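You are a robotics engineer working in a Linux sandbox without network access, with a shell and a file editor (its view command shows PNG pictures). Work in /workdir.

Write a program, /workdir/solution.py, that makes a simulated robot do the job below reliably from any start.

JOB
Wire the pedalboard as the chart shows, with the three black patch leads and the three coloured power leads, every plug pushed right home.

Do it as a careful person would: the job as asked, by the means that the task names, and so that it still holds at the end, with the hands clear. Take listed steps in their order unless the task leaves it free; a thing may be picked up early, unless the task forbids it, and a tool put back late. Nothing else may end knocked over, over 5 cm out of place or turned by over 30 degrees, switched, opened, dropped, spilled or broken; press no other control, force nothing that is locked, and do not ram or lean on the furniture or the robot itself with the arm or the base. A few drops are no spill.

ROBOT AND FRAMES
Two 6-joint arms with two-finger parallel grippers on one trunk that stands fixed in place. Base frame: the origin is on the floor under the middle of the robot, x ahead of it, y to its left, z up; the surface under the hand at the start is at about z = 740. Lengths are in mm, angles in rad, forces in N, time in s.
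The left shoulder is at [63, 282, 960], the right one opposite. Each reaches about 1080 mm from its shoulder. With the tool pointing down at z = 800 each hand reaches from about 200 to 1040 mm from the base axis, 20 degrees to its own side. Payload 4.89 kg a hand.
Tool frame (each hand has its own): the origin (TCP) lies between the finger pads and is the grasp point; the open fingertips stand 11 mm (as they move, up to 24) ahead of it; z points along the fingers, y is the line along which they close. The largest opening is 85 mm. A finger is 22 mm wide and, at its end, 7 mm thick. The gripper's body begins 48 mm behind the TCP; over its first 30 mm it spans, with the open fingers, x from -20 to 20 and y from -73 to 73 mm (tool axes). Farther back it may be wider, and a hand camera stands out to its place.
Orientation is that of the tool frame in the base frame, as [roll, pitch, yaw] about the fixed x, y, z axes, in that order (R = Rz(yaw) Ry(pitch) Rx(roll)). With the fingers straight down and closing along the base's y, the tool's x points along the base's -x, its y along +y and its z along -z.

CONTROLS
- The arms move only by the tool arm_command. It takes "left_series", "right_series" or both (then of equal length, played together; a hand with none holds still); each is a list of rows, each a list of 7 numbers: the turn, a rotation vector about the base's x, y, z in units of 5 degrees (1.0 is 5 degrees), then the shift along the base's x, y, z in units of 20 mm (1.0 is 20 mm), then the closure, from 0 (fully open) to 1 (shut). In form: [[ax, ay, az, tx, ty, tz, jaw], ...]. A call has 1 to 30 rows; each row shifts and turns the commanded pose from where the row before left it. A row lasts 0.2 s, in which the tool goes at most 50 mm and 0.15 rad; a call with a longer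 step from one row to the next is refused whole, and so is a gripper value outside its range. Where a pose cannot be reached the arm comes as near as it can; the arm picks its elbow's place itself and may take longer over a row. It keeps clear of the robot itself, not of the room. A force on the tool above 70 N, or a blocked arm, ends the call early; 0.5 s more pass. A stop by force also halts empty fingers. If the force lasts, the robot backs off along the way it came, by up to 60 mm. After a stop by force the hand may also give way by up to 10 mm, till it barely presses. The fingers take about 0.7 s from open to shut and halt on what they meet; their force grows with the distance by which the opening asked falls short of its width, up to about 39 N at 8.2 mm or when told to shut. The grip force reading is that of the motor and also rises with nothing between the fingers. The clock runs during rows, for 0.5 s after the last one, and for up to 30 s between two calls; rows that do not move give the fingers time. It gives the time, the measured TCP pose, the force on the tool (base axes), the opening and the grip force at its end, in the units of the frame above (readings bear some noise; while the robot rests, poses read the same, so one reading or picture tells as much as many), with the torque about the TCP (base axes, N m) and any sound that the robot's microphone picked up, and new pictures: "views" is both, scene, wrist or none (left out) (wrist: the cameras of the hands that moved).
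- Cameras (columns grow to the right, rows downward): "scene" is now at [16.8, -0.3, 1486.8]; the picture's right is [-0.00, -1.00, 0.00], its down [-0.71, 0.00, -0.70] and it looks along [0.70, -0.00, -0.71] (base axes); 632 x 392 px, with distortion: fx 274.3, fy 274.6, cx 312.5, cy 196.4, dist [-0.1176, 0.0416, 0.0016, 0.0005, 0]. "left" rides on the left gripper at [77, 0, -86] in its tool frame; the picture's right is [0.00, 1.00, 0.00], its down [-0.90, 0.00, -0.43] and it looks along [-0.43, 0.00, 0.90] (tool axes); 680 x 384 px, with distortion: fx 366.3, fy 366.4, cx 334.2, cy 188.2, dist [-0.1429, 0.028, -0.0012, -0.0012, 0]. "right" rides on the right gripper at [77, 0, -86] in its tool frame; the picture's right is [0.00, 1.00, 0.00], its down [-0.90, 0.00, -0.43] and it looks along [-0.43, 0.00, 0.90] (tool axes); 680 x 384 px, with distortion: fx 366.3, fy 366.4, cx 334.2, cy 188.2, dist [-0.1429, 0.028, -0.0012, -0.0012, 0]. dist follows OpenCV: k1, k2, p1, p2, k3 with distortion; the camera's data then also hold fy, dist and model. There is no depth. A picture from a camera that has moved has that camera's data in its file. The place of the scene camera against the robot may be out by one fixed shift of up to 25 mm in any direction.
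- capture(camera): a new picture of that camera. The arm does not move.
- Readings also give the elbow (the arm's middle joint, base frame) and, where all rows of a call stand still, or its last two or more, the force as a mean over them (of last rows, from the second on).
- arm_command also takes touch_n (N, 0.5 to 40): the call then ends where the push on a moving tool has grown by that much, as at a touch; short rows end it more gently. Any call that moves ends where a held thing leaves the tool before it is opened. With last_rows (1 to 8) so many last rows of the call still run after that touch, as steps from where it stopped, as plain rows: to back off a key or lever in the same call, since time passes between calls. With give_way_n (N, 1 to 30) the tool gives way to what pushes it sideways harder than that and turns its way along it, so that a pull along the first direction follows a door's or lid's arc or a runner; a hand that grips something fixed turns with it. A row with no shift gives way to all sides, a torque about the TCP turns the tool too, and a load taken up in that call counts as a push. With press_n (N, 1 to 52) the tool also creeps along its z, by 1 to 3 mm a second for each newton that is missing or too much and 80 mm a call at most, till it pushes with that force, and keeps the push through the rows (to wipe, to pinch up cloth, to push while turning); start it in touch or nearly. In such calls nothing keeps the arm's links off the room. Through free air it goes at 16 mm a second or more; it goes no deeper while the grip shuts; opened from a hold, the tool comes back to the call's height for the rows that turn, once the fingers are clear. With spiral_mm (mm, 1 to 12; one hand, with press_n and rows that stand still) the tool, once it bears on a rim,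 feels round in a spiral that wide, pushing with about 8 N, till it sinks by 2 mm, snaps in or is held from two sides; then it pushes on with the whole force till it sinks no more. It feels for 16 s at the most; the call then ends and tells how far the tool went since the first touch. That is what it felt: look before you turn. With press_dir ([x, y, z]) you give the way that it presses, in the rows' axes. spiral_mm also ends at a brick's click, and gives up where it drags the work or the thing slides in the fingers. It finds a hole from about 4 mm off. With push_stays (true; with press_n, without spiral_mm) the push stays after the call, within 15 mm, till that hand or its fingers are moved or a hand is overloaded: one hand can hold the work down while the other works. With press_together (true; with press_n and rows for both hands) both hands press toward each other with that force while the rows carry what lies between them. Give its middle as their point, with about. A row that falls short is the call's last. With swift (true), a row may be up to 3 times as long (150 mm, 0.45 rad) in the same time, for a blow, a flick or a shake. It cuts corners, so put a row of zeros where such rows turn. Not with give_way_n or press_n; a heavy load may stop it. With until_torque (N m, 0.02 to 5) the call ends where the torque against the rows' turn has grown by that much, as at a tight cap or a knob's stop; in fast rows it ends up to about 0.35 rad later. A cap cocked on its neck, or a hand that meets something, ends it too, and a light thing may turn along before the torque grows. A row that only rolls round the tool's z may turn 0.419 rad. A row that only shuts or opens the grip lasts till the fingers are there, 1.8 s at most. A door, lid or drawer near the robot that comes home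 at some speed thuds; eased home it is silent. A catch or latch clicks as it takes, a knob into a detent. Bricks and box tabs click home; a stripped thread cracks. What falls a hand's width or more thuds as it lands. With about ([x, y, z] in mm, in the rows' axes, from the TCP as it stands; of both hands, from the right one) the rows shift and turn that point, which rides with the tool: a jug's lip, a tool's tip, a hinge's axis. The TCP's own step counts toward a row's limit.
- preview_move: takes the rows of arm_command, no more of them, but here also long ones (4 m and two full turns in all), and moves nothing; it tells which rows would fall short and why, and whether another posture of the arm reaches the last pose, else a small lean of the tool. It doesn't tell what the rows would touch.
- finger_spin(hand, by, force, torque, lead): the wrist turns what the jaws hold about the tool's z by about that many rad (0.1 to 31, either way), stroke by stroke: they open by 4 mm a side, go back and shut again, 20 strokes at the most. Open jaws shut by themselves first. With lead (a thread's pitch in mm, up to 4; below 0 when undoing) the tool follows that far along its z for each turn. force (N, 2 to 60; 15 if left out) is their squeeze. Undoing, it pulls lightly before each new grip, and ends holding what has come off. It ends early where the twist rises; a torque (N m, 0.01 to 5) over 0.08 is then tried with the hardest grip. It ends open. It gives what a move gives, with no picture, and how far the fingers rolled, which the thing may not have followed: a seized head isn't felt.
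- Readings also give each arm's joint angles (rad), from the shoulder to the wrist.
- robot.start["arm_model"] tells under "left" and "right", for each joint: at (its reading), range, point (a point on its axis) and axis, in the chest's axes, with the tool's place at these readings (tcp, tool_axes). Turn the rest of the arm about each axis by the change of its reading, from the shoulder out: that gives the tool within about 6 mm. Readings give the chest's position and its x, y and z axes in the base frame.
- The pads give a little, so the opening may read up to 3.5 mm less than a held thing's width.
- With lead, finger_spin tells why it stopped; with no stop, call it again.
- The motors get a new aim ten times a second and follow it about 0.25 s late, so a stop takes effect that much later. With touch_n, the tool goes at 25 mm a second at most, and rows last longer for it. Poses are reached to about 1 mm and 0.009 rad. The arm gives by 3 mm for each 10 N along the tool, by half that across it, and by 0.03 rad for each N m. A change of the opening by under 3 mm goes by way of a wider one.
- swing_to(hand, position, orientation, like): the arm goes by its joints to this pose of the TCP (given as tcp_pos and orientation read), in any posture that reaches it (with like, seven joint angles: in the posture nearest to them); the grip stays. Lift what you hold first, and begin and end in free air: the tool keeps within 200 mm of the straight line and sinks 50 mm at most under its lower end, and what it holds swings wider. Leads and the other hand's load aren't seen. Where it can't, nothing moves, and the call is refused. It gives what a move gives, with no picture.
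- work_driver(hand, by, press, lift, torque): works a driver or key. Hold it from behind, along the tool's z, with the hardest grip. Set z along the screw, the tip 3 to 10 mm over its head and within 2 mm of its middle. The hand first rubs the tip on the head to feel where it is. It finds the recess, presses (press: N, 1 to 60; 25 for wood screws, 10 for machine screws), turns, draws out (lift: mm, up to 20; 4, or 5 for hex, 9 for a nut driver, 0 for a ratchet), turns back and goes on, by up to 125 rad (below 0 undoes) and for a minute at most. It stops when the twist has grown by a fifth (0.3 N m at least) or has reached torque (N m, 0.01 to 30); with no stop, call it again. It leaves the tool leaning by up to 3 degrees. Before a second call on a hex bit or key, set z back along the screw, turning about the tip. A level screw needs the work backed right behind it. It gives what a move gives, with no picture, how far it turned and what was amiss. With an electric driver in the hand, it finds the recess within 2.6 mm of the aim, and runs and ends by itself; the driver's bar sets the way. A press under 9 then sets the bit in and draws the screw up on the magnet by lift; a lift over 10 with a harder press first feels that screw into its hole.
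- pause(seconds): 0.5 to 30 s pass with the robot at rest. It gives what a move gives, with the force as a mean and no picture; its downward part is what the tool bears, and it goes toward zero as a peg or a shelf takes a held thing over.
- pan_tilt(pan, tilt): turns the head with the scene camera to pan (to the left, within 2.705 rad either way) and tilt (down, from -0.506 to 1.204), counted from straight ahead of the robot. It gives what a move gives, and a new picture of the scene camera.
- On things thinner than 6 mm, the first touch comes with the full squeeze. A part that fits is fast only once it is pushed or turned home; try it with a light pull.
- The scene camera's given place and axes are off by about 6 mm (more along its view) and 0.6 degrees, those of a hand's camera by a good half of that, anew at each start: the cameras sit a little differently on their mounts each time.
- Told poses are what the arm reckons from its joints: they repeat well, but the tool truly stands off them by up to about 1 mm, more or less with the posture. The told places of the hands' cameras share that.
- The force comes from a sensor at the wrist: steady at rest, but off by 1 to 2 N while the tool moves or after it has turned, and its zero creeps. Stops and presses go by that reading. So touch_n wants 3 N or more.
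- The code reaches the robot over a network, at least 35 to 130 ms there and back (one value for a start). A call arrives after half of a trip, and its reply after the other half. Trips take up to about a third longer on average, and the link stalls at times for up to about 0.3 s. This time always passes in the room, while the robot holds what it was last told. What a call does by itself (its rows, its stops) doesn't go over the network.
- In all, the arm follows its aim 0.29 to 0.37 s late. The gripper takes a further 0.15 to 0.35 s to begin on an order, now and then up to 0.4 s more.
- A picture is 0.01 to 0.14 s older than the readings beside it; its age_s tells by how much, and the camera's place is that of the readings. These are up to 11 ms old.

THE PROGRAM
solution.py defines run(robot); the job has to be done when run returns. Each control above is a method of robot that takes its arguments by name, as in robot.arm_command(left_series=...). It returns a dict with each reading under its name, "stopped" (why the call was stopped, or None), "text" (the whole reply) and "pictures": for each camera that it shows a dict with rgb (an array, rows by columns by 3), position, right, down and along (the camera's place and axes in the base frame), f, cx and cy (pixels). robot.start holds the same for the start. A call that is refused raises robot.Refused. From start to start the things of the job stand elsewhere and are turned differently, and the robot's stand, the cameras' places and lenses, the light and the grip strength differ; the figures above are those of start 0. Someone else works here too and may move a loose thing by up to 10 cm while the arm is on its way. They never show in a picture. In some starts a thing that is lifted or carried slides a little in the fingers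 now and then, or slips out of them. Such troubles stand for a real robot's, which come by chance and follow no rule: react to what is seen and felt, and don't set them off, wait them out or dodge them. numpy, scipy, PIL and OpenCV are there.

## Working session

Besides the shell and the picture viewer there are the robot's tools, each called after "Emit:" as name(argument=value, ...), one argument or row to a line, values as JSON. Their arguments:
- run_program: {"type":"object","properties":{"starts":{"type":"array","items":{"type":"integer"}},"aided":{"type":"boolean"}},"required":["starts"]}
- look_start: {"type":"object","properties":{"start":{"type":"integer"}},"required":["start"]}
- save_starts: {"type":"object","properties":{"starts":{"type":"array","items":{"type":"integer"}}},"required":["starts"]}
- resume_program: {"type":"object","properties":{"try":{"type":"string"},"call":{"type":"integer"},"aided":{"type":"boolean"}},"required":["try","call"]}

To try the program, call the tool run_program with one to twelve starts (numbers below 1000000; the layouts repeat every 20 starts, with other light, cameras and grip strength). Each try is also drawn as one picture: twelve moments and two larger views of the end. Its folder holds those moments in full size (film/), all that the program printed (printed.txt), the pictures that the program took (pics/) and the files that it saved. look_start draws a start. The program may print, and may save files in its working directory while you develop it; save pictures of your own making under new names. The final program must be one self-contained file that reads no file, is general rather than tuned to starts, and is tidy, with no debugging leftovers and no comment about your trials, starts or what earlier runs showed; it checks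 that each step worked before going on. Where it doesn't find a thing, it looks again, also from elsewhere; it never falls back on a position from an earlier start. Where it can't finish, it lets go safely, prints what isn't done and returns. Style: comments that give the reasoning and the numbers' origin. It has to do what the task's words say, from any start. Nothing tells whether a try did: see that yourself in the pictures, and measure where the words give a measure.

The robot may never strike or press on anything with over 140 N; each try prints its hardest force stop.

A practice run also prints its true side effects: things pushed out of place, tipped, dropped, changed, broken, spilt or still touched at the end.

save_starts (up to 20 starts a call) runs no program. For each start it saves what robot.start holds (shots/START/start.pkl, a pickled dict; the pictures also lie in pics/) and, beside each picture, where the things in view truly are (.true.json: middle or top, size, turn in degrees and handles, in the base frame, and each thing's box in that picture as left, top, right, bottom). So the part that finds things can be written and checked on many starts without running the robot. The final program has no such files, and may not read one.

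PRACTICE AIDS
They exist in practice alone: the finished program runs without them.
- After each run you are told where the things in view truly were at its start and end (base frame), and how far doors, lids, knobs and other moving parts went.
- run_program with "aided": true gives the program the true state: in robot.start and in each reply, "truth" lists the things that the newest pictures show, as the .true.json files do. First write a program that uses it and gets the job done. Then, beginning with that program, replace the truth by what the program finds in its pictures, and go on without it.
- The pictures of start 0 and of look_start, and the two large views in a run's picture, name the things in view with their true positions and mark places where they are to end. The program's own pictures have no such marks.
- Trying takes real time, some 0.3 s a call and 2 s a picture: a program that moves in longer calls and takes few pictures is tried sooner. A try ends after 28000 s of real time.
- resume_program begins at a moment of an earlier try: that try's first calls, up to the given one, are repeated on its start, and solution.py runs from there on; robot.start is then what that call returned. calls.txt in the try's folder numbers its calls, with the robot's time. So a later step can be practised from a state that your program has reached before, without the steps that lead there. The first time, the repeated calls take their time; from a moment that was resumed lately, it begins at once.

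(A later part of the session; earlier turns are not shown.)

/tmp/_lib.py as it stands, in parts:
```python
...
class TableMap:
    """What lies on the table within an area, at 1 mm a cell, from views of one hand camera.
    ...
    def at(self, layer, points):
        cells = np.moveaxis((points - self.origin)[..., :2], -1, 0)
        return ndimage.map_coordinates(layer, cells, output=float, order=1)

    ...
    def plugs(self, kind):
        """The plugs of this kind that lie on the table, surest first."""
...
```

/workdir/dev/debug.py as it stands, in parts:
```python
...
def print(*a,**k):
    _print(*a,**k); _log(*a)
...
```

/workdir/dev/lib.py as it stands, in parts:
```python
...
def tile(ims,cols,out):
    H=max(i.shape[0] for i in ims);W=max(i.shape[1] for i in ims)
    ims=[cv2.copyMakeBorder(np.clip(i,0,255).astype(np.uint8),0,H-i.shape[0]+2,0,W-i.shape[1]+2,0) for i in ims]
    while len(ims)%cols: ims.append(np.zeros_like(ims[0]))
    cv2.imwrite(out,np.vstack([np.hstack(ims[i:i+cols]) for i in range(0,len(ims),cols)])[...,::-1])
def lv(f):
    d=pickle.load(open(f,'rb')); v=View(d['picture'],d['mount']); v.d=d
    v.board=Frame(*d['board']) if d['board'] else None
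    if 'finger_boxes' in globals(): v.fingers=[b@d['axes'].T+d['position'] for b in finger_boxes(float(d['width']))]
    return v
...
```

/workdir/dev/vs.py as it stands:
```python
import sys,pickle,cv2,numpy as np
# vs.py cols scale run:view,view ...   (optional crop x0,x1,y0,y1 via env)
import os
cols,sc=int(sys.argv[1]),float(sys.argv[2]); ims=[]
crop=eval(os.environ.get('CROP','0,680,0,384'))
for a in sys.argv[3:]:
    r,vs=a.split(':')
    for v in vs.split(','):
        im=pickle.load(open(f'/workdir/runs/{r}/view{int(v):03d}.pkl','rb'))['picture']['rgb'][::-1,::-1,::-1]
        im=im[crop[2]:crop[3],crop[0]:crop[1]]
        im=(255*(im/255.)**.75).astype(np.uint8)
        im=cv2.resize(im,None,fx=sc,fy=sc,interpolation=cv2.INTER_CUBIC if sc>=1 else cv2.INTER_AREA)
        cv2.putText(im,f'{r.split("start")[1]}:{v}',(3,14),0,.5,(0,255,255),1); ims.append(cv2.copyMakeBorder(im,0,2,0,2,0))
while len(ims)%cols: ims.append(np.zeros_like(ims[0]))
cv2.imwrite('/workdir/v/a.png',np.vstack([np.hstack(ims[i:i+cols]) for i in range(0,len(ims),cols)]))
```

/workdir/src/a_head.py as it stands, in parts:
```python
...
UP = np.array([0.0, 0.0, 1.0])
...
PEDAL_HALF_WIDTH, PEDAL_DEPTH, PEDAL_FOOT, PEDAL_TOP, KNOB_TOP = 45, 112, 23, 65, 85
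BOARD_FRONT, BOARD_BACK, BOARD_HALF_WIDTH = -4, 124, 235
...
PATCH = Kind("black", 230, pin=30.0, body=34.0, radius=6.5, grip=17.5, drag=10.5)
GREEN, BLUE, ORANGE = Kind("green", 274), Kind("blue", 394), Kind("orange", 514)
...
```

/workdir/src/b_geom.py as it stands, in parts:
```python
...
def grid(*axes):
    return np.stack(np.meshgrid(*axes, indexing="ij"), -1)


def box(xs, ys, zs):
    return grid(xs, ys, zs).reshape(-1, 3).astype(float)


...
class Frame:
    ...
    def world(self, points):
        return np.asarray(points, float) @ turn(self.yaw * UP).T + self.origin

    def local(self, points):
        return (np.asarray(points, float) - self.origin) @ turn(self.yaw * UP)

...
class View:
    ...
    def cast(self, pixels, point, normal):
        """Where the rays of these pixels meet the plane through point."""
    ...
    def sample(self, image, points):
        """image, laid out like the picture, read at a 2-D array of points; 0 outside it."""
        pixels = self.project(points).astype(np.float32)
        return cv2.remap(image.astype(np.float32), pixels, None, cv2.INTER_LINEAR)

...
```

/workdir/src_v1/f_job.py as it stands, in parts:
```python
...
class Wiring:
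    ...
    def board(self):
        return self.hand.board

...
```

Emit:
run_program(
  starts=[7,3,13,16,8,0],
  aided=true,
)

```text
start 7: the program ran to its end; ended at 670 s after 304 calls; force stops 0; side effects: none; picture: runs/013_start7/film.png
truly, at the start (base frame, mm): black patch lead middle [720.0, 312.0, 744.0]; patch plug middle [813.0, 327.0, 746.0], turned -91.0 degrees; patch plug middle [812.0, 293.0, 746.0], turned -91.0 degrees; black patch lead middle [842.0, 431.0, 747.0]; patch plug middle [928.0, 394.0, 747.0], turned -125.0 degrees; patch plug middle [912.0, 367.0, 747.0], turned -122.0 degrees; black patch lead middle [868.0, 443.0, 745.0]; patch plug middle [936.0, 510.0, 747.0], turned -56.0 degrees; patch plug middle [960.0, 469.0, 746.0], turned -63.0 degrees; green power lead middle [683.0, -287.0, 743.0]; green power plug middle [769.0, -261.0, 745.0], turned -84.0 degrees; green power plug middle [772.0, -295.0, 745.0], turned -84.0 degrees; blue power lead middle [840.0, -353.0, 742.0]; blue power plug middle [927.0, -271.0, 745.0], turned -55.0 degrees; blue power plug middle [946.0, -298.0, 745.0], turned -55.0 degrees; orange power lead middle [895.0, -306.0, 743.0]
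truly, at the end (base frame, mm): black patch lead middle [693.0, -48.0, 773.0]; patch plug middle [776.0, -80.0, 783.0], turned -97.0 degrees; patch plug middle [782.0, -33.0, 783.0], turned -96.0 degrees; black patch lead middle [707.0, 66.0, 766.0]; patch plug middle [794.0, 72.0, 783.0], turned -97.0 degrees; patch plug middle [788.0, 27.0, 783.0], turned -97.0 degrees; black patch lead middle [728.0, 130.0, 771.0]; patch plug middle [800.0, 131.0, 783.0], turned -97.0 degrees; patch plug middle [805.0, 175.0, 783.0], turned -95.0 degrees; green power lead middle [702.0, -49.0, 765.0]; green power plug middle [768.0, -111.0, 783.0], turned -97.0 degrees; green power plug middle [780.0, -3.0, 783.0], turned -96.0 degrees; blue power lead middle [685.0, -7.0, 772.0]; blue power plug middle [764.0, -141.0, 783.0], turned -95.0 degrees; blue power plug middle [792.0, 102.0, 783.0], turned 84.0 degrees; orange power lead middle [681.0, 14.0, 763.0]
All twelve plugs are home.

start 3: the program ran to its end; ended at 678 s after 301 calls; force stops 0; side effects: none; picture: runs/013_start3/film.png
truly, at the start (base frame, mm): black patch lead middle [665.0, 350.0, 744.0]; patch plug middle [753.0, 315.0, 746.0], turned -122.0 degrees; patch plug middle [735.0, 286.0, 746.0], turned -122.0 degrees; black patch lead middle [845.0, 416.0, 744.0]; patch plug middle [938.0, 404.0, 746.0], turned -108.0 degrees; patch plug middle [928.0, 372.0, 746.0], turned -108.0 degrees; black patch lead middle [818.0, 538.0, 744.0]; patch plug middle [907.0, 506.0, 746.0], turned -120.0 degrees; patch plug middle [890.0, 477.0, 746.0], turned -120.0 degrees; green power lead middle [668.0, -230.0, 744.0]; green power plug middle [762.0, -244.0, 745.0], turned -110.0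 degrees; green power plug middle [731.0, -292.0, 745.0], turned -115.0 degrees; blue power lead middle [743.0, -253.0, 742.0]; blue power plug middle [870.0, -279.0, 745.0], turned -110.0 degrees; blue power plug middle [836.0, -303.0, 745.0], turned -93.0 degrees; orange power lead middle [857.0, -467.0, 742.0]
truly, at the end (base frame, mm): black patch lead middle [709.0, -60.0, 772.0]; patch plug middle [801.0, -39.0, 783.0], turned -93.0 degrees; patch plug middle [799.0, -86.0, 783.0], turned -93.0 degrees; black patch lead middle [714.0, 46.0, 773.0]; patch plug middle [806.0, 66.0, 783.0], turned -93.0 degrees; patch plug middle [804.0, 21.0, 783.0], turned -93.0 degrees; black patch lead middle [719.0, 151.0, 773.0]; patch plug middle [812.0, 171.0, 783.0], turned -93.0 degrees; patch plug middle [809.0, 126.0, 783.0], turned -93.0 degrees; green power lead middle [718.0, -49.0, 764.0]; green power plug middle [792.0, -118.0, 783.0], turned 87.0 degrees; green power plug middle [797.0, -9.0, 784.0], turned -93.0 degrees; blue power lead middle [697.0, -21.0, 773.0]; blue power plug middle [803.0, 96.0, 783.0], turned -92.0 degrees; blue power plug middle [791.0, -148.0, 783.0], turned -93.0 degrees; orange power lead middle [691.0, 16.0, 769.0]
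FUZZ 9V: no free stretch of the orange cable is within reach
All twelve plugs are home.

start 13: the program ran to its end; ended at 597 s after 262 calls; force stops 0; side effects: none; picture: runs/013_start13/film.png
truly, at the start (base frame, mm): black patch lead middle [496.0, 298.0, 744.0]; patch plug middle [586.0, 326.0, 746.0], turned -83.0 degrees; patch plug middle [590.0, 292.0, 746.0], turned -83.0 degrees; black patch lead middle [612.0, 365.0, 744.0]; patch plug middle [701.0, 336.0, 746.0], turned -119.0 degrees; patch plug middle [685.0, 306.0, 746.0], turned -119.0 degrees; black patch lead middle [608.0, 524.0, 744.0]; patch plug middle [701.0, 509.0, 746.0], turned -109.0 degrees; patch plug middle [690.0, 477.0, 746.0], turned -109.0 degrees; green power lead middle [671.0, -296.0, 742.0]; green power plug middle [745.0, -262.0, 745.0], turned -60.0 degrees; green power plug middle [762.0, -291.0, 745.0], turned -60.0 degrees; blue power lead middle [516.0, -357.0, 742.0]; blue power plug middle [630.0, -321.0, 745.0], turned -81.0 degrees; blue power plug middle [635.0, -355.0, 745.0], turned -81.0 degrees; orange power lead middle [634.0, -402.0, 742.0]
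truly, at the end (base frame, mm): black patch lead middle [455.0, -56.0, 773.0]; patch plug middle [543.0, -82.0, 783.0], turned -91.0 degrees; patch plug middle [543.0, -35.0, 783.0], turned -90.0 degrees; black patch lead middle [456.0, 50.0, 774.0]; patch plug middle [543.0, 25.0, 783.0], turned -91.0 degrees; patch plug middle [543.0, 70.0, 783.0], turned -90.0 degrees; black patch lead middle [452.0, 151.0, 773.0]; patch plug middle [544.0, 175.0, 783.0], turned -91.0 degrees; patch plug middle [544.0, 130.0, 783.0], turned -90.0 degrees; green power lead middle [454.0, -52.0, 773.0]; green power plug middle [538.0, -6.0, 783.0], turned -90.0 degrees; green power plug middle [537.0, -114.0, 783.0], turned -90.0 degrees; blue power lead middle [440.0, -23.0, 762.0]; blue power plug middle [538.0, 100.0, 783.0], turned -90.0 degrees; blue power plug middle [537.0, -144.0, 783.0], turned -91.0 degrees; orange power lead middle [430.0, 13.0, 765.0]
CHORUS OUT: no free stretch of the black cable is within reach
All twelve plugs are home.

start 16: the program ran to its end; ended at 628 s after 290 calls; force stops 0; side effects: none; picture: runs/013_start16/film.png
truly, at the start (base frame, mm): black patch lead middle [635.0, 266.0, 744.0]; patch plug middle [728.0, 277.0, 746.0], turned -93.0 degrees; patch plug middle [726.0, 244.0, 746.0], turned -93.0 degrees; black patch lead middle [535.0, 291.0, 747.0]; patch plug middle [613.0, 335.0, 747.0], turned 128.0 degrees; patch plug middle [625.0, 304.0, 748.0], turned 92.0 degrees; black patch lead middle [590.0, 404.0, 744.0]; patch plug middle [676.0, 446.0, 746.0], turned -73.0 degrees; patch plug middle [682.0, 414.0, 746.0], turned -73.0 degrees; green power lead middle [769.0, -299.0, 743.0];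 green power plug middle [858.0, -308.0, 745.0], turned -107.0 degrees; green power plug middle [848.0, -341.0, 745.0], turned -106.0 degrees; blue power lead middle [604.0, -353.0, 743.0]; blue power plug middle [720.0, -321.0, 745.0], turned -81.0 degrees; blue power plug middle [723.0, -365.0, 745.0], turned -95.0 degrees; orange power lead middle [770.0, -374.0, 742.0]
truly, at the end (base frame, mm): black patch lead middle [562.0, -15.0, 773.0]; patch plug middle [650.0, -35.0, 783.0], turned -88.0 degrees; patch plug middle [648.0, 10.0, 783.0], turned -87.0 degrees; black patch lead middle [552.0, 87.0, 778.0]; patch plug middle [645.0, 70.0, 783.0], turned 92.0 degrees; patch plug middle [643.0, 115.0, 783.0], turned 92.0 degrees; black patch lead middle [563.0, -123.0, 771.0]; patch plug middle [653.0, -95.0, 783.0], turned -88.0 degrees; patch plug middle [655.0, -142.0, 783.0], turned -88.0 degrees; green power lead middle [567.0, -116.0, 773.0]; green power plug middle [646.0, -65.0, 783.0], turned -88.0 degrees; green power plug middle [651.0, -174.0, 783.0], turned -87.0 degrees; blue power lead middle [571.0, -69.0, 781.0]; blue power plug middle [641.0, 40.0, 783.0], turned -88.0 degrees; blue power plug middle [652.0, -204.0, 783.0], turned -88.0 degrees; orange power lead middle [537.0, -46.0, 773.0]
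All twelve plugs are home.

start 8: the program ran to its end; ended at 1394 s after 568 calls; force stops 0; side effects: none; picture: runs/013_start8/film.png
truly, at the start (base frame, mm): black patch lead middle [608.0, 317.0, 744.0]; patch plug middle [701.0, 332.0, 746.0], turned -91.0 degrees; patch plug middle [700.0, 298.0, 746.0], turned -91.0 degrees; black patch lead middle [510.0, 380.0, 744.0]; patch plug middle [604.0, 390.0, 746.0], turned -94.0 degrees; patch plug middle [601.0, 356.0, 746.0], turned -94.0 degrees; black patch lead middle [695.0, 366.0, 744.0]; patch plug middle [768.0, 422.0, 746.0], turned -57.0 degrees; patch plug middle [787.0, 393.0, 746.0], turned -56.0 degrees; green power lead middle [565.0, -264.0, 743.0]; green power plug middle [655.0, -264.0, 745.0], turned -101.0 degrees; green power plug middle [648.0, -297.0, 745.0], turned -100.0 degrees; blue power lead middle [606.0, -363.0, 742.0]; blue power plug middle [720.0, -326.0, 745.0], turned -80.0 degrees; blue power plug middle [726.0, -359.0, 745.0], turned -80.0 degrees; orange power lead middle [798.0, -251.0, 743.0]
truly, at the end (base frame, mm): black patch lead middle [543.0, 165.0, 773.0]; patch plug middle [623.0, 122.0, 783.0], turned -103.0 degrees; patch plug middle [633.0, 166.0, 783.0], turned -102.0 degrees; black patch lead middle [503.0, -39.0, 787.0]; patch plug middle [576.0, -85.0, 783.0], turned -102.0 degrees; patch plug middle [587.0, -39.0, 783.0], turned -103.0 degrees; black patch lead middle [520.0, 59.0, 773.0]; patch plug middle [600.0, 20.0, 783.0], turned -103.0 degrees; patch plug middle [610.0, 63.0, 783.0], turned -102.0 degrees; green power lead middle [495.0, -43.0, 769.0]; green power plug middle [588.0, -9.0, 783.0], turned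 -103.0 degrees; green power plug middle [564.0, -115.0, 783.0], turned -103.0 degrees; blue power lead middle [496.0, -18.0, 768.0]; blue power plug middle [611.0, 94.0, 783.0], turned 77.0 degrees; blue power plug middle [557.0, -144.0, 783.0], turned 77.0 degrees; orange power lead middle [489.0, 34.0, 756.0]
ECHO OUT: the plug doesn't go in
ECHO OUT: no free stretch of the black cable is within reach
ECHO OUT: no free stretch of the black cable is within reach
ECHO OUT: no free stretch of the black cable is within reach
ECHO OUT: the plug doesn't go in
ECHO OUT: the plug doesn't go in
ECHO 9V: no loose green plug is in sight
ECHO 9V: no loose green plug is in sight
ECHO 9V: no loose green plug is in sight
ECHO 9V: no loose green plug is in sight
ECHO 9V: no loose green plug is in sight
ECHO 9V: no loose green plug is in sight
ECHO 9V: no loose green plug is in sight
ECHO 9V: no loose green plug is in sight
ECHO 9V: no loose green plug is in sight
ECHO 9V: no loose green plug is in sight
ECHO 9V: no loose green plug is in sight
FUZZ 9V: the fingers shut on nothing
ECHO 9V: the plug isn't where it was seen
ECHO 9V: the fingers shut on nothing
All twelve plugs are home.

start 0: the program ran to its end; ended at 592 s after 257 calls; force stops 0; side effects: none; picture: runs/013_start0/film.png
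truly, at the start (base frame, mm): black patch lead middle [737.0, 255.0, 744.0]; patch plug middle [830.0, 273.0, 746.0], turned -90.0 degrees; patch plug middle [830.0, 239.0, 746.0], turned -89.0 degrees; black patch lead middle [735.0, 335.0, 744.0]; patch plug middle [829.0, 343.0, 746.0], turned -96.0 degrees; patch plug middle [826.0, 309.0, 746.0], turned -95.0 degrees; black patch lead middle [841.0, 367.0, 744.0]; patch plug middle [932.0, 383.0, 746.0], turned -86.0 degrees; patch plug middle [934.0, 350.0, 746.0], turned -85.0 degrees; green power lead middle [664.0, -316.0, 743.0]; green power plug middle [750.0, -292.0, 745.0], turned -85.0 degrees; green power plug middle [753.0, -325.0, 745.0], turned -85.0 degrees; blue power lead middle [851.0, -383.0, 742.0]; blue power plug middle [966.0, -352.0, 745.0], turned -83.0 degrees; blue power plug middle [970.0, -386.0, 745.0], turned -83.0 degrees; orange power lead middle [780.0, -434.0, 742.0]
truly, at the end (base frame, mm): black patch lead middle [675.0, -102.0, 775.0]; patch plug middle [761.0, -130.0, 783.0], turned -94.0 degrees; patch plug middle [763.0, -84.0, 783.0], turned -93.0 degrees; black patch lead middle [676.0, 3.0, 776.0]; patch plug middle [769.0, 21.0, 783.0], turned -93.0 degrees; patch plug middle [767.0, -24.0, 783.0], turned -93.0 degrees; black patch lead middle [686.0, 109.0, 775.0]; patch plug middle [773.0, 81.0, 783.0], turned -93.0 degrees; patch plug middle [775.0, 126.0, 783.0], turned -93.0 degrees; green power lead middle [684.0, -104.0, 765.0]; green power plug middle [754.0, -162.0, 783.0], turned -94.0 degrees; green power plug middle [760.0, -53.0, 783.0], turned -93.0 degrees; blue power lead middle [661.0, -66.0, 762.0]; blue power plug middle [766.0, 51.0,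 783.0], turned -93.0 degrees; blue power plug middle [752.0, -192.0, 783.0], turned -94.0 degrees; orange power lead middle [654.0, -30.0, 766.0]
All twelve plugs are home.
```

```bash
cd /workdir; python3 dev/brief.py '013_*' | cut -c1-1800
```

```text
## 013_start0
FUZZ 9V: v87 CABLE [pinch 0.2 w2.8] v91 [pinch 0.2 w10.0] v92 h[16.2 19.1] -0.2 v95 [pinch 0.3 w10.0] v96 h[16.2 19. ] 2.1 v97 h[16.2 19. ] 2.2 hole [ 0.4 -0.5] push(4 lack 0.4 F9.5) v98 gap-1.7 
inspect: v106 0.0 0.2 0.0 0.3 0.5 0.4 0.2 0.3 0.1 0.1 0.2 0.4 {All twelve plugs are home.} 
> 257 t=592.2 r=984 arm r n= F 18.5 13.4 12.4 14.0 11.8 10.8 12.8 10.9 13.6 8.7 9.5 11.5
## 013_start13
CHORUS OUT: v31 {no free stretch of the black cable is within reach} v34 [pinch 0.3 w12.7] v35 h[16.8 17. ] -2.9 v36 h[16.9 16.8] -2.4 hole [0. 0.1] push(5 lack -0.3 F14.7) v37 gap-0.6 
CHORUS 9V: v78 CABLE [pinch 0.1 w2.8] REACH#180 v82 [pinch 0.2 w9.9] v83 h[17. 19.1] 0.7 v84 h[16.9 19.2] 0.7 hole [ 0.3 -0.3] push(4 lack 0.1 F10.5) v85 gap0.19 
FUZZ 9V: v95 CABLE [pinch 0.3 w2.8] REACH#223 v99 [pinch 0.2 w9.9] v100 h[16.1 19.2] 0.2 v101 h[15.9 19.3] 0.8 hole [0.4 0.1] push(4 lack -0.3 F11.9) v102 gap-0.1 
inspect: v110 -0.3 -0.3 -0.2 -0.3 0.4 0.2 -0.5 -0.3 0.1 -0.1 -0.0 -0.2 {All twelve plugs are home.} 
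> 262 t=597.3 r=1050 arm r n F 12.0 11.8 18.3 14.7 15.0 12.5 10.7 14.6 10.5 14.9 11.9 14.2
## 013_start16
ECHO 9V: v60 CABLE [pinch 1.8 w1.6] v64 [pinch 3.6 w9.6] v67 [pinch 0.1 w10.0] v68 h[16.4 19.1] 0.3 v69 h[16.5 19. ] 0.2 hole [0.3 0.1] push(4 lack -0.0 F11.2) v70 gap-1.7 
POWER ECHO: v73 [pinch 3.3 w10.0] <thud> v76 [pinch 0.0 w9.6] v77 h[15.3 18.9] -0.3 v78 h[15.2 19. ] -0.2 hole [-0.3 -0. ] push(4 lack -0.1 F12.7) v79 gap-0.4 
CHORUS 9V: v83 [pinch 2.5 w10.0] v87 [pinch 0.2 w9.6] v88 h[16. 19.1] -0.3 v89 h[16.4 18.6] 2.5 hole [0.5 0.2] push(4 lack -0.2 F12.1) v90 gap0.39 
inspect: v115 -0.3 -0.2 -0.2 -0.2 0.1 0.3 -0.3 -0.3 -0.1 -0.3 -0.2 -0.1 {All twelve plugs are home.} 
> 290 t=627.5 r=1149 arm r n F 15.5 16.2 14.7 13.5 13.9 13.4 11.2 12.7 12.1 13.2 11.6 11.9
## 013_start3
POWER ECHO: v63 [pinch 3.5 w10.1] v66 [pinch 0.1 w10.1] v67 h[16.2 19.1] 0.1 v68 h[15.7 19.5] 0.2 hole [-0.2 0.1] push(4 lack -0.2 F13.7) v69 gap-0.3 
CHORUS 9V: v73 CABLE [pinch 0.1 w2.7] v76 [pinch 0.0 w10.1] v77 h[16.4 18.9] 0.9 v80 [pinch 0.4 w9.7] v81 h[16.7 19.3] 0.7 v82 h[16.3 19.6] 1.3 hole [-0.3 1.7] push(3 lack 0.3 F14.7) v83 gap0.69 
FUZZ 9V: v100 {no free stretch of the orange cable is within reach} v112 CABLE [pinch 0.1 w2.7] v116 [pinch -0.1 w10.1] v117 h[17. 18.8] 0.9 v120 [pinch 0.6 w10.1] v121 h[16.8 19.5] 1.0 v122 h[16.8 19.5] 1.0 hole [-0.3 1.2] push(4 lack 0.1 F15.7) v123 gap0.89 
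inspect: v131 0.2 0.0 -0.4 -0.2 0.4 0.2 0.1 0.0 -0.2 -0.0 0.3 0.4 {All twelve plugs are home.} 
> 301 t=677.8 r=1081 arm r n F 14.8 17.6 15.9 21.8 10.6 22.5 13.1 13.7 14.7 16.9 15.7 11.8
## 013_start7
CHORUS OUT: v32 [pinch 5.1 w12.8] v35 [pinch 0.4 w12.8] v36 h[17.9 16.6] -4.2 v37 h[18.1 16.5] -4.4 hole [-0.2 -0.1] push(6 lack -1.3 F20.2) v38 gap-0.6 
CHORUS IN: v42 [pinch 4.9 w12.8] v45 [pinch 0.3 w12.8] v46 h[18.7 17.7] 0.2 v47 h[18.9 17.6] -0.1 hole [-0. 0.1] push(6 lack -0.9 F18.0) v48 gap-0.4 
CHORUS 9V: v78 CABLE [pinch 0.1 w2.8] v82 [pinch 0.2 w3.2] v85 [pinch -0.7 w9.6] v86 h[15.8 18.2] 0.5 v87 h[15.6 18.4] 0.8 hole [-0.7 0. ] push(4 lack -0.1 F12.4) v88 gap-0.5 
FUZZ 9V: v98 CABLE [pinch 0.1 w3.2] v101 [pinch 0.2 w9.6] v102 h[16.1 19.1] 0.8 v105 [pinch -0.5 w10.0] v106 h[16.8 18.5] 0.1 v107 h[17.1 18.3] -0.3 hole [-1.1 0.1] push(4 lack -0.5 F15.8) v108 gap-1.7 
inspect: v119 0.5 0.4 0.0 0.2 0.9 1.2 0.4 0.2 0.5 0.5 0.7 1.0 {All twelve plugs are home.} 
> 304 t=669.8 r=1232 arm r n F 16.4 21.6 17.1 20.2 18.0 21.9 13.0 7.6 12.4 10.3 15.8 8.3
## 013_start8
ECHO OUT: v19 CABLE [pinch -0.2 w3.7] <thud> v24 CABLE [pinch 0.0 w4.1] v29 [pinch -0.1 w12.9] v30 h[16.4 16.9] -1.7 v31 h[13.9 18.2] 3.8 hole None push(1 lack 34.6 F-0.9 BLOCK NOSNAP) v32 {the plug doesn't go in} v39 {no free stretch of the black cable is within reach} v43 {no free stretch of the black cable is within reach} v47 {no free stretch of the black cable is within reach} v50 [pinch 0.0 w12.9] v51 h[17.4 17.5] 0.0 v52 h[17.3 17.5] 0.1 hole None push(1 lack 29.3 F1.7 BLOCK NOSNAP) v53 {the plug doesn't go in} v59 CABLE [pinch -0.1 w4.4] v62 [pinch 0.1 w12.9] v63 h[18.2 17.6] 0.0 v64 h[17.7 17.9] 1.1 hole None push(1 lack 28.7 F1.1 BLOCK NOSNAP) v65 {the plug doesn't go in} v71 [pinch -0.1 w12.9] v72 h[17.2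 17.4] 0.2 v73 h[16.7 17.7] 0.2 hole [-0.6 0.9] push(5 lack -0.9 F14.2) v74 gap-0.7 
ECHO 9V: v113 CABLE [pinch 1.4 w1.7] v124 {no loose green plug is in sight} v135 {no loose green plug is in sight} v146 {no loose green plug is in sight} v157 {no loose green plug is in sight} v168 {no loose green plug is in sight} v179 {no loose green plug is in sight} v190 {no loose green plug is in sight} v201 {no loose green plug is in sight} v212 {no loose green plug is in sight} v223 {no loose green plug is in sight} v234 {no loose green plug is in sight} 
POWER CHORUS: v248 [pinch 3.5 w9.9] v251 [pinch 0.0 w9.9] v252 h[16.1 18.9] -0.3 v253 h[15.9 18.9] 1.2 hole [0.2 0.3] push(4 lack 0.5 F11.8) v254 gap0.19 
FUZZ 9V: v258 CABLE [pinch -0.2 w2.7] v261 [pinch 9.1 w0.0] {the fingers shut on nothing} v267 [pinch 0.3 w9.9] v268 h[16.5 19.2] 0.6 v269 h[16.3 19.4] 0.9 hole [-0.7 -0.2] push(4 lack -0.3 F11.2) v270 gap0.19 
inspect: v278 0.9 0.8 0.6 0.4 0.8 1.0 1.1 0.3 0.5 0.8 
ECHO 9V: v282 {the plug isn't where it was seen} v286 [pinch 9.7 w0.0] {the fingers shut on nothing} v290 CABLE [pinch -0.2 w2.4] v294 [pinch -0.2 w9.9] v295 h[16.3 18.8] 0.3 v296 h[16.4 18.7] 0.2 hole [-0.1 -0.2] push(4 lack -0.1 F11.6) v297 gap0.09 
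inspect: v305 0.3 0.1 -0.1 -0.2 0.2 0.4 0.8 0.1 0.1 0.5 -0.0 -0.1 {All twelve plugs are home.} 
> 568 t=1394.0 r=2113 arm r  F 14.3 -0.9 1.7 1.1 14.2 15.6 14.8 18.7 17.7 9.9 11.8 11.2 9.8 11.6 12.7
```

```bash
cd /workdir/dev && python3 vs.py 3 0.8 013_start0:105 013_start13:109 013_start16:114 013_start3:130 013_start7:118 013_start8:304; cp ../v/a.png ../v/b.png;  python3 vs.py 4 0.62 013_start8:15,16,20,21,27,28,31,35,36,52,64,115
```

```text
(no output)
```

View /workdir/v/b.png

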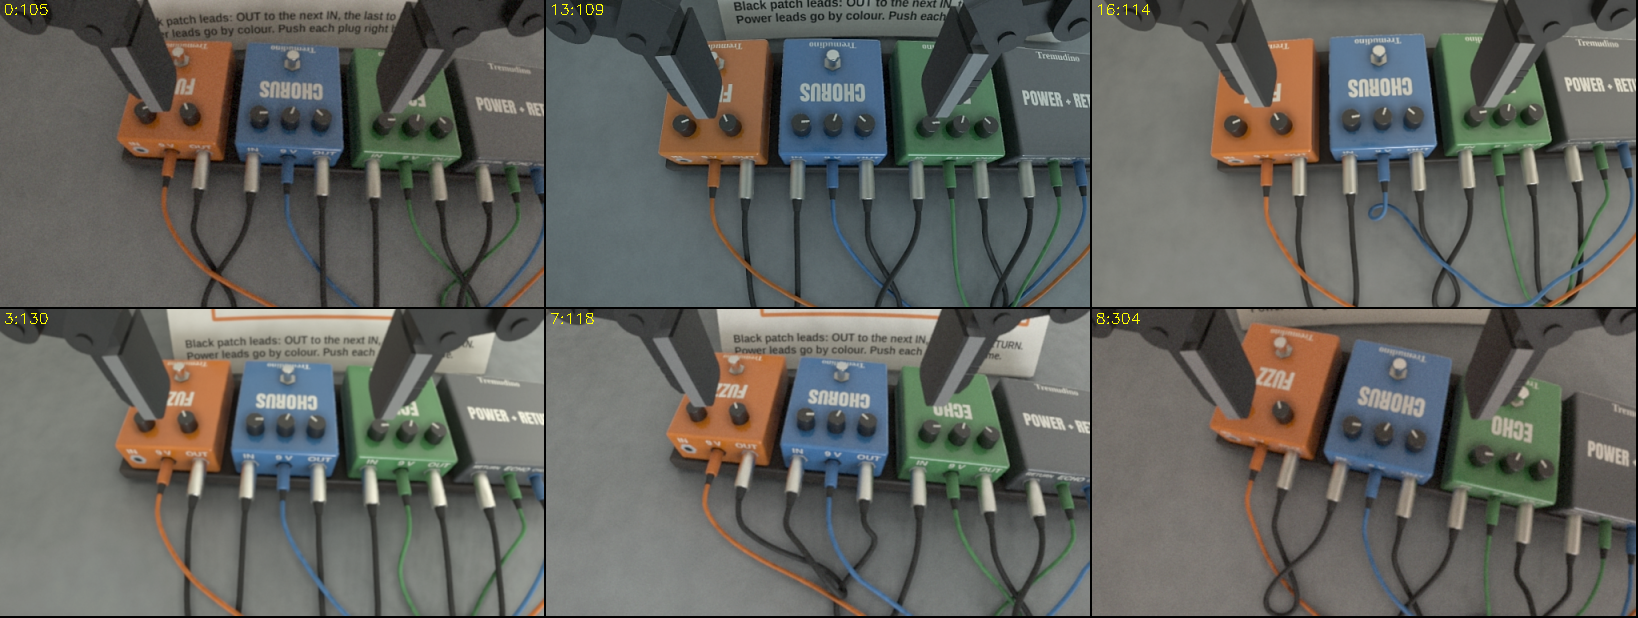

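View /workdir/v/a.png

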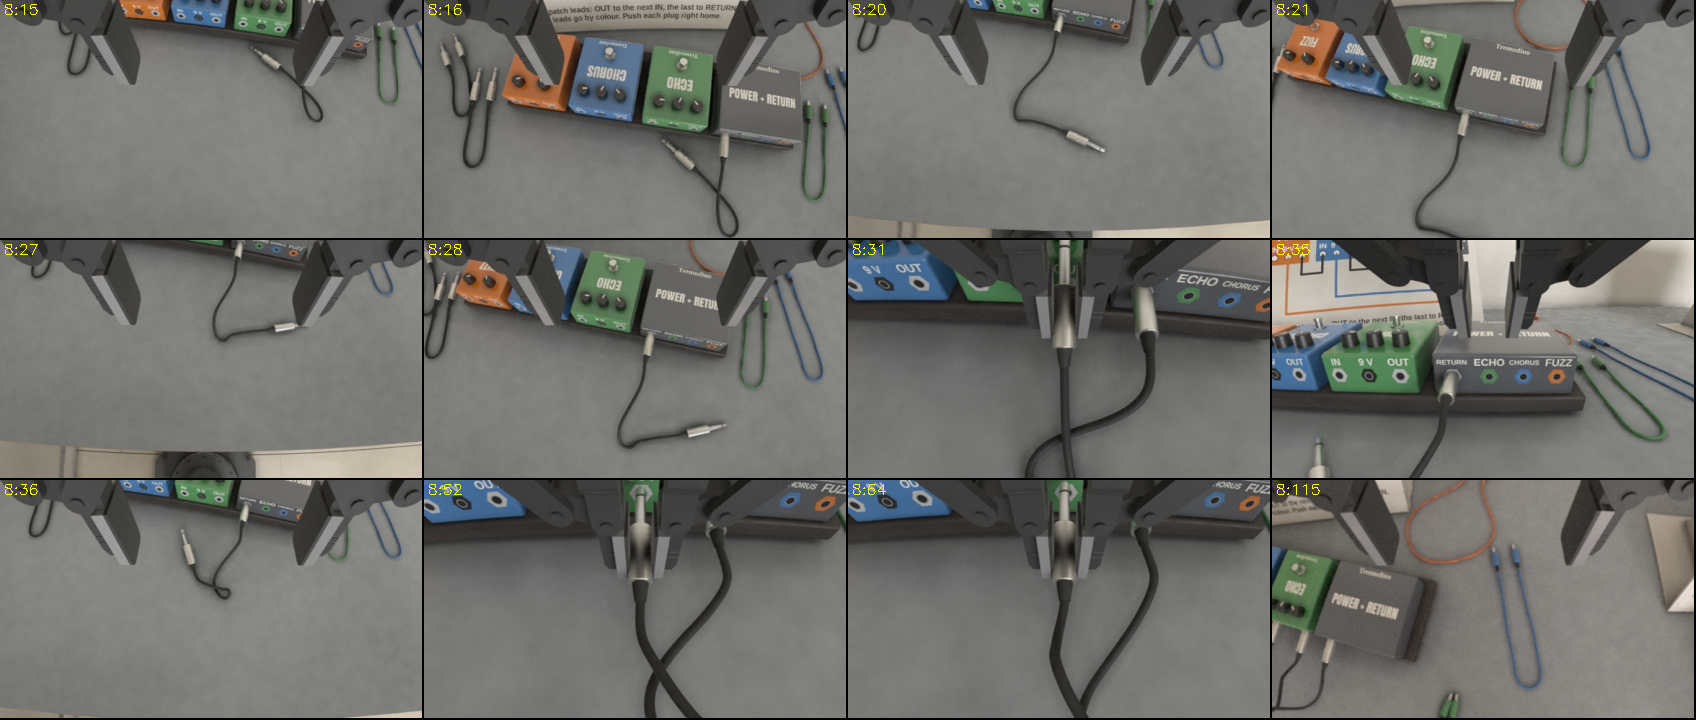

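```bash
cd /workdir && awk '/===== ECHO OUT/,/view 53/' runs/013_start8/log.txt | grep -v -e edge -e '# view' -e '# board'| cut -c1-135 | sed -e 's/ t=[0-9.]* r=[0-9]*//' | awk 'NR<8 || (NR>34 && NR<62) || NR>82'; grep -h ends runs/013_start*/log.txt | cut -c10- | tr -d '\n'
```

```text
   # ===== ECHO OUT
> 33 arm l n=8  p=[440.9, 60.7, 999.6] F=[0.5, -0.6, -0.4] w=85.3 g=0.1  
> 34 arm l n=6  p=[608.8, 34.0, 999.9] F=[-0.1, 0.2, 0.0] w=85.3 g=0.2  
   # ends [400.  190.8 434.2]
> 35 arm l n=7  p=[423.2, -52.7, 999.6] F=[0.7, 0.3, -0.3] w=85.3 g=0.1  
> 36 arm l n=6  p=[591.0, -79.5, 1000.0] F=[0.3, -0.4, -0.1] w=85.3 g=0.1  
   # ends [22.3]
> 56 arm l n=5  p=[452.7, -112.7, 856.0] F=[-0.3, 0.1, -1.0] w=8.2 g=0.5  
> 57 arm l n=13  p=[346.6, -90.0, 999.9] F=[-0.3, 0.0, -3.2] w=85.3 g=0.1  
> 58 arm l n=6  p=[514.4, -116.7, 999.9] F=[-0.7, 0.1, -2.8] w=84.7 g=0.0  
   # ends [30.9]
> 59 arm l n=6  p=[353.5, -42.3, 999.6] F=[-0.3, -0.2, -3.1] w=84.7 g=0.1  
> 60 arm l n=6  p=[521.8, -68.7, 1000.1] F=[-1.3, 0.3, -3.5] w=84.7 g=0.0  
   # ends [ 29.  416.5]
   # option [-152.6 -222.3] -71 1.12 32 0
> 61 arm l n=13  p=[440.1, -169.1, 856.5] F=[-0.8, 0.6, -4.7] w=19.0 g=0.1  
   # pick [ 442.2 -174.6  745. ] [ 0.7 -0.5  0. ] -79 1.08
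   # true [([441.0, -167.0, 747.0], -82.0, 89)]
> 62 arm l n=4  p=[439.3, -157.8, 787.0] F=[-0.9, 0.6, -4.6] w=19.0 g=0.0  
> 63 arm l n=15 {'touch_n': 4.0} p=[439.0, -157.9, 763.8] F=[0.1, -0.4, 0.6] w=19.0 g=0.0 stopped in row 15 (left hand): 
> 64 arm l n=1  p=[439.0, -158.0, 763.9] F=[0.3, -0.3, -0.4] w=12.9 g=31.6  
   # pinch -0.10000000000002274 12.9 [ 0.  -0.6 -0.1]
   # hold [16.4 16.9] -1.7 0.73
> 65 arm l n=17  p=[563.9, -33.7, 803.7] F=[-1.6, 0.3, 10.6] w=12.9 g=31.5  
   # true [([572.0, -35.0, 794.0], 17.0, 121)]
   # hold [13.9 18.2] 3.8 0.0
   # hole None
> 66 arm l n=1  p=[564.6, -34.0, 802.5] F=[-1.4, 0.1, 9.5] w=12.9 g=31.7  
> 67 arm l n=7 {'touch_n': 8.0} p=[569.8, -34.6, 799.3] F=[-0.5, 0.2, 1.1] w=12.9 g=32.1 stopped in row 5 (left hand): th
   # push -25.0 34.6 -0.9 True 
> 68 arm l n=2  p=[566.4, -34.6, 799.8] F=[-0.2, -0.3, 0.2] w=12.9 g=32.1  
ECHO OUT: the plug doesn't go in
> 69 arm l n=10  p=[483.9, 14.0, 779.5] F=[1.8, 0.7, 2.8] w=12.9 g=31.9  
> 70 arm l n=7 {'touch_n': 4.0} p=[484.5, 14.4, 774.8] F=[1.4, 0.9, 4.0] w=12.9 g=32.0 stopped in row 6 (left hand): the 
> 86 arm l n=6  p=[364.9, -29.6, 999.9] F=[0.4, 0.4, 0.1] w=85.3 g=0.1  
> 87 arm l n=6  p=[530.8, -65.7, 999.6] F=[-0.3, -0.1, -0.4] w=85.3 g=0.1  
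   # ends [219.3 413.7]
ECHO OUT: no free stretch of the black cable is within reach
> 88 arm l n=1  p=[530.6, -65.7, 999.7] F=[-0.4, 0.1, -0.4] w=85.3 g=0.0  
> 89 arm l n=7  p=[343.9, 36.1, 999.6] F=[0.1, -0.4, -0.4] w=85.3 g=0.0  
> 90 arm l n=6  p=[509.9, -1.0, 1000.0] F=[0.0, 0.2, -0.1] w=85.3 g=0.0  
   # ends [219.3]
> 91 arm l n=6  p=[341.5, 27.2, 999.6] F=[0.6, 0.0, -0.6] w=85.3 g=0.0  
> 92 arm l n=6  p=[507.4, -9.8, 999.9] F=[-0.1, 0.3, 0.0] w=85.3 g=0.1  
   # ends [209.7]
ECHO OUT: no free stretch of the black cable is within reach
> 93 arm l n=1  p=[507.4, -9.9, 999.9] F=[-0.4, 0.3, -0.5] w=85.3 g=0.1  
> 94 arm l n=4  p=[411.6, 19.1, 999.5] F=[0.7, -0.3, -0.1] w=85.3 g=0.0  
> 95 arm l n=6  p=[578.1, -16.0, 999.8] F=[-0.5, -0.2, -0.6] w=85.3 g=0.1  
   # ends [393.7   0.8 428.4]
   # option [-81.6 -27.6] 31 0.98 0 0
> 96 arm l n=6  p=[515.9, 12.1, 856.3] F=[0.0, -0.3, 0.9] w=19.0 g=0.0  
   # pick [521.5  14.  745. ] [0.7 0.2 0. ] 17 1.0
   # true [([515.0, 12.0, 751.0], 17.0, 100)]
> 97 arm l n=4  p=[505.4, 8.8, 786.6] F=[0.3, -0.3, 0.6] w=19.0 g=0.1  
> 98 arm l n=15 {'touch_n': 4.0} p=[505.2, 8.7, 763.8] F=[-0.1, -0.1, 0.5] w=19.0 g=0.1 stopped in row 15 (left hand): th
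> 99 arm l n=1  p=[505.2, 8.7, 764.0] F=[-0.3, -0.5, 0.5] w=12.9 g=31.9  
   # pinch 0.0 12.9 [ 0.4 -0.2  0. ]
   # hold [17.4 17.5] 0.0 0.0
> 100 arm l n=11  p=[538.9, -28.6, 800.6] F=[0.1, 0.1, -0.8] w=12.9 g=31.7  
   # true [([549.0, -31.0, 788.0], -13.0, 100)]
   # hold [17.3 17.5] 0.1 0.0
   # hole None
> 101 arm l n=1  p=[538.9, -28.7, 800.8] F=[-0.4, 0.3, -1.1] w=12.9 g=32.0  
> 102 arm l n=6 {'touch_n': 8.0} p=[546.8, -30.4, 800.4] F=[-2.1, 0.6, -0.4] w=12.9 g=31.6 stopped in row 6 (left hand): 
   # push -25.0 29.3 1.7 True 
> 103 arm l n=3  p=[540.0, -28.5, 801.3] F=[-0.2, 0.2, -1.0] w=12.9 g=31.8  
 [ 19.4 490.7 455. ] [2.4] [54.3] [17.1] [68.7] [83.6] [22.6] [12.3] [463.7 460.2   7.  401.9 437.7] [357.5  20.4 353. ] [18.3] [13.2] [  3.8 531.3 496.8] [  4.3 601.6 603.3] [14.2] [185.5] [16.9] [ 80.4   2.9 235.9] [  8.3 103.9  93.4] [21.] [400.  190.8 434.2] [22.3] [31.6] [ 39.2 392.1 427.2 179.3] [30.9] [ 29.  416.5] [219.3 463.1 483.2] [126.2 392.5 427.7] [212.] [219.3 413.7] [219.3] [209.7] [393.7   0.8 428.4] [8.2] [1.9] [398.   18.3 432.2] [186.7 293.4 328. ] [278.8  28.5 315.2] [96.1]
```

```bash
cd /workdir && F='s/ t=[0-9.]* r=[0-9]*//;s/stopped in row.*asked[^{]*/TOUCH /'; grep -h -B3 thud runs/013_start{16,8}/log.txt | sed -e "$F" | cut -c1-150; grep -h 'out of reach' runs/013_start13/log.txt | sed -e "$F" | cut -c1-330; grep -A4 'view 82$' runs/013_start7/log.txt| sed -e "$F" | cut -c1-150;  grep -A2 'view 85$' runs/013_start7/log.txt| sed -e "$F" | cut -c1-150; grep -A2 'view 261$' runs/013_start8/log.txt| sed -e "$F" | cut -c1-150; cd dev; python3 vs.py 4 0.62 013_start3:98,99,100,102 013_start7:79,82 013_start8:114,261 013_start16:71,73,74,83
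```

```text
> 183 arm r n=7 {'touch_n': 4.0} p=[485.0, -227.3, 767.7] F=[0.1, 0.2, 0.4] w=10.0 g=39.9 TOUCH 
> 184 arm r n=1  p=[485.0, -227.3, 767.7] F=[-0.3, 0.3, 0.0] w=14.8 g=0.3  
> 185 arm r n=5  p=[484.8, -227.3, 856.4] F=[0.6, 0.8, -0.4] w=14.8 g=0.2  
> 186 arm r n=5  p=[438.4, -181.4, 999.7] F=[0.0, 0.0, -0.1] w=84.8 g=0.0  {'heard': 'thud'}
--
> 42 arm l n=7 {'touch_n': 4.0} p=[460.5, -161.7, 768.5] F=[11.9, 7.1, 3.7] w=3.7 g=31.7  
> 43 arm l n=1  p=[464.4, -160.0, 770.9] F=[2.7, 2.0, 0.6] w=7.5 g=0.1  
> 44 arm l n=5  p=[461.8, -160.2, 852.4] F=[17.8, 10.5, -8.9] w=8.2 g=0.1  
> 45 arm l n=6  p=[382.0, -90.7, 999.7] F=[-0.1, -0.2, -1.7] w=85.3 g=0.1  {'heard': 'thud'}
> 180 arm r n=14  p=[288.9, -319.3, 823.2] F=[0.4, 0.2, -1.2] w=2.8 g=36.9  {'right hand out of reach, approached as far as the arm can': "row 12 (row 12: the arm would meet the robot's body; short by 14.0 mm and 0.0 rad)"}
> 223 arm r n=19  p=[287.8, -319.3, 823.9] F=[-0.1, 0.3, -0.7] w=2.8 g=36.7  {'right hand out of reach, approached as far as the arm can': "row 17 (row 17: the arm would meet the robot's body; short by 15.0 mm and 0.0 rad)"}
   # view 82
   # pick [ 669.9 -303.5  745. ] [-1.7  1.   0. ] 0 0.76
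   # true []
> 201 arm r n=4  p=[655.0, -302.9, 786.2] F=[0.1, -0.6, -0.2] w=16.4 g=0.1  
> 202 arm r n=15 {'touch_n': 4.0} p=[654.9, -302.8, 764.1] F=[-0.2, 0.4, -0.1] w=16.4 g=0.1 TOUCH 
   # view 85
   # pick [689.3  25.2 745. ] [-0.3  0.1  0. ] -17 1.08
   # true [([679.0, 29.0, 745.0], 162.0, 90)]
   # view 261
   # pick [ 496.9 -225.7  745.3] [-0.1  0.2  0. ] -22 1.02
   # true [([493.0, -237.0, 745.0], -21.0, 90), ([487.0, -250.0, 745.0], -13.0, 90)]
```

View /workdir/v/a.png

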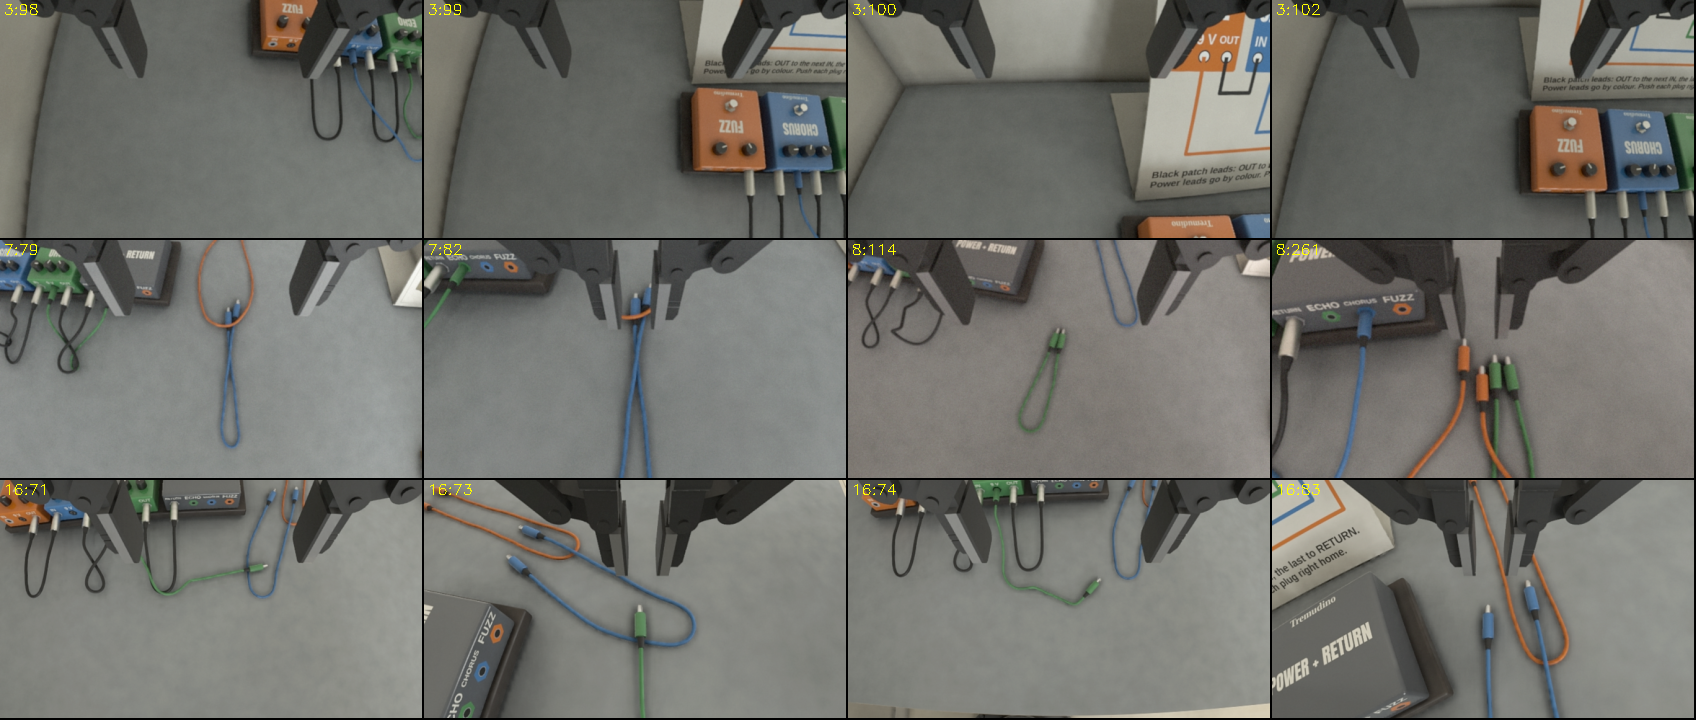

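```bash
cd /workdir/dev && python3 brief.py -a 013_start3 | grep -B1 'FUZZ 9V' | cut -c1-200 | head -1; python3 vs.py 3 0.7 013_start3:90,91,92; cat > det.py <<'E'
from lib import *
import lib
# per-view detector test against the truth: det.py run-glob [step]
from multiprocessing import Pool
KINDS={'patch':PATCH,'green':GREEN,'blue':BLUE,'orange':ORANGE}
def one(f):
    v=lv(f); d=v.d
    if v.board is None or not d['truth'] or d['axes'][2,2]>-.85 or 0<d['width']<13.5: return []
    if d['width']<50 and abs(v.board.local(d['position'])[0]+18)<10: return []
    B=v.board; c=v.cast([[340,150]],745*UP,UP)[0]; far=d['width']>50
    hid=[box([BOARD_FRONT, BOARD_BACK], [-BOARD_HALF_WIDTH, BOARD_HALF_WIDTH],[0, PEDAL_FOOT]),box([0, PEDAL_DEPTH + 4], [-224, 224], [PEDAL_FOOT, PEDAL_TOP + 2]),box([-40,0],[-215,215],[35,51])]
    m=TableMap([v],(c+box([-220,220],[-380,380],[0])) if far else d['position']+box([-90,90],[-90,90],[0]),B.origin[2],[B.world(h) for h in hid])
    res=[]
    for key,k in KINDS.items():
        T=[np.array(t['centre']) for t in d['truth'] if key in t['name'] and 'plug' in t['name']]
        sg=[]; lib.DBG2=lambda *a:sg.append(a)
        P=m.plugs(k); C=[p.frame.world([(k.pin-k.body-10)/2,0,0]) for p in P]
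        def crop(c):
            pts=c+grid(np.arange(40,-40,-.6),np.arange(40,-40,-.6),[0])[:,:,0]; pts[...,2]=745
            return 255*(v.sample(v.rgb,pts)/255)**.75
        def sign(o): return min(sg,key=lambda a:np.linalg.norm(a[1]-o))[3] if sg else None
        for t in T:
            if t[2]>760 or m.at(m.seen.astype(float),t+box([-1,0,1],[-1,0,1],[0])*(k.body+4)).min()<1: continue
            hit=[p for p,c in zip(P,C) if np.linalg.norm((c-t)[:2])<7]
            if hit: res.append(('ok',key,f,hit[0].score,sign(hit[0].frame.origin),None))
            else: res.append(('miss',key,f,0,[a[3] for a in sg if np.linalg.norm(a[1]-t)<20][:3],crop(t)))
        for p,c in zip(P,C):
            if all(np.linalg.norm((c-t)[:2])>=7 for t in T) and (len(d['truth'])<16 or len(T)==(6 if k is PATCH else 2) or p.score<.85): res.append(('false',key,f,p.score,sign(p.frame.origin),crop(c)))
    return res
fs=sorted(glob.glob(f'/workdir/runs/{sys.argv[1]}/view*.pkl'))
fs=[f for f in fs if not('013_start8' in f and 125<int(f[-7:-4])<235)][::int(sys.argv[2])]
R=sum(Pool(2).map(one,fs),[])
for key in KINDS:
    ok=[r for r in R if r[:2]==('ok',key)]
    print(key,len(ok),'score',np.percentile([r[3] for r in ok],[0,3,10,50]),'signs',np.percentile([r[4] for r in ok],[0,3,50],axis=0).T.round(2).tolist())
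bad=sorted([r for r in R if r[0]!='ok'],key=lambda r:r[:2]); ims=[]
print(len(bad)); pickle.dump(bad,open('/tmp/bad.pkl','wb'))
for i,r in enumerate(bad[::max(1,-(-len(bad)//48))]):
    im=np.ascontiguousarray(r[5].astype(np.uint8)); cv2.putText(im,f"{r[0][0]} {r[1][:3]} {r[2].split('start')[1].replace('/view',':')[:-4]}",(1,10),0,.38,(255,255,0),1)
    s=r[4] if r[0]=='false' else (max(r[4],key=sum) if r[4] else '')
    cv2.putText(im,' '.join(map(str,s)),(1,128),0,.38,(255,255,0),1); ims.append(im)
if ims: tile(ims,12,'/workdir/v/b.png')
E
export OMP_NUM_THREADS=1 OPENBLAS_NUM_THREADS=1; time python3 det.py '013_*' 2
```

```text
POWER CHORUS: v86 [pinch 0.4 w10.1] v87 h[16.2 19.3] -0.3 v88 h[16.1 19.3] 1.0 hole [ 0.4 -1.4] push(4 lack -0.2 F16.9) v89 gap-0.3 
patch 82 score [0.81 0.88 0.95 1.09] signs [[0.54, 0.6, 0.83], [0.66, 0.78, 0.9], [0.71, 0.73, 0.89]]
green 53 score [0.91 0.92 0.94 1.06] signs [[0.64, 0.66, 0.79], [0.67, 0.87, 0.98], [0.68, 0.7, 0.87]]
blue 54 score [0.76 0.87 0.95 1.02] signs [[0.55, 0.59, 0.76], [0.53, 0.83, 0.95], [0.58, 0.62, 0.84]]
orange 11 score [0.9  0.91 0.93 0.97] signs [[0.68, 0.69, 0.74], [0.83, 0.83, 0.89], [0.63, 0.64, 0.73]]
30
real	1m9.890s
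user	2m3.909s
sys	0m5.709s
```

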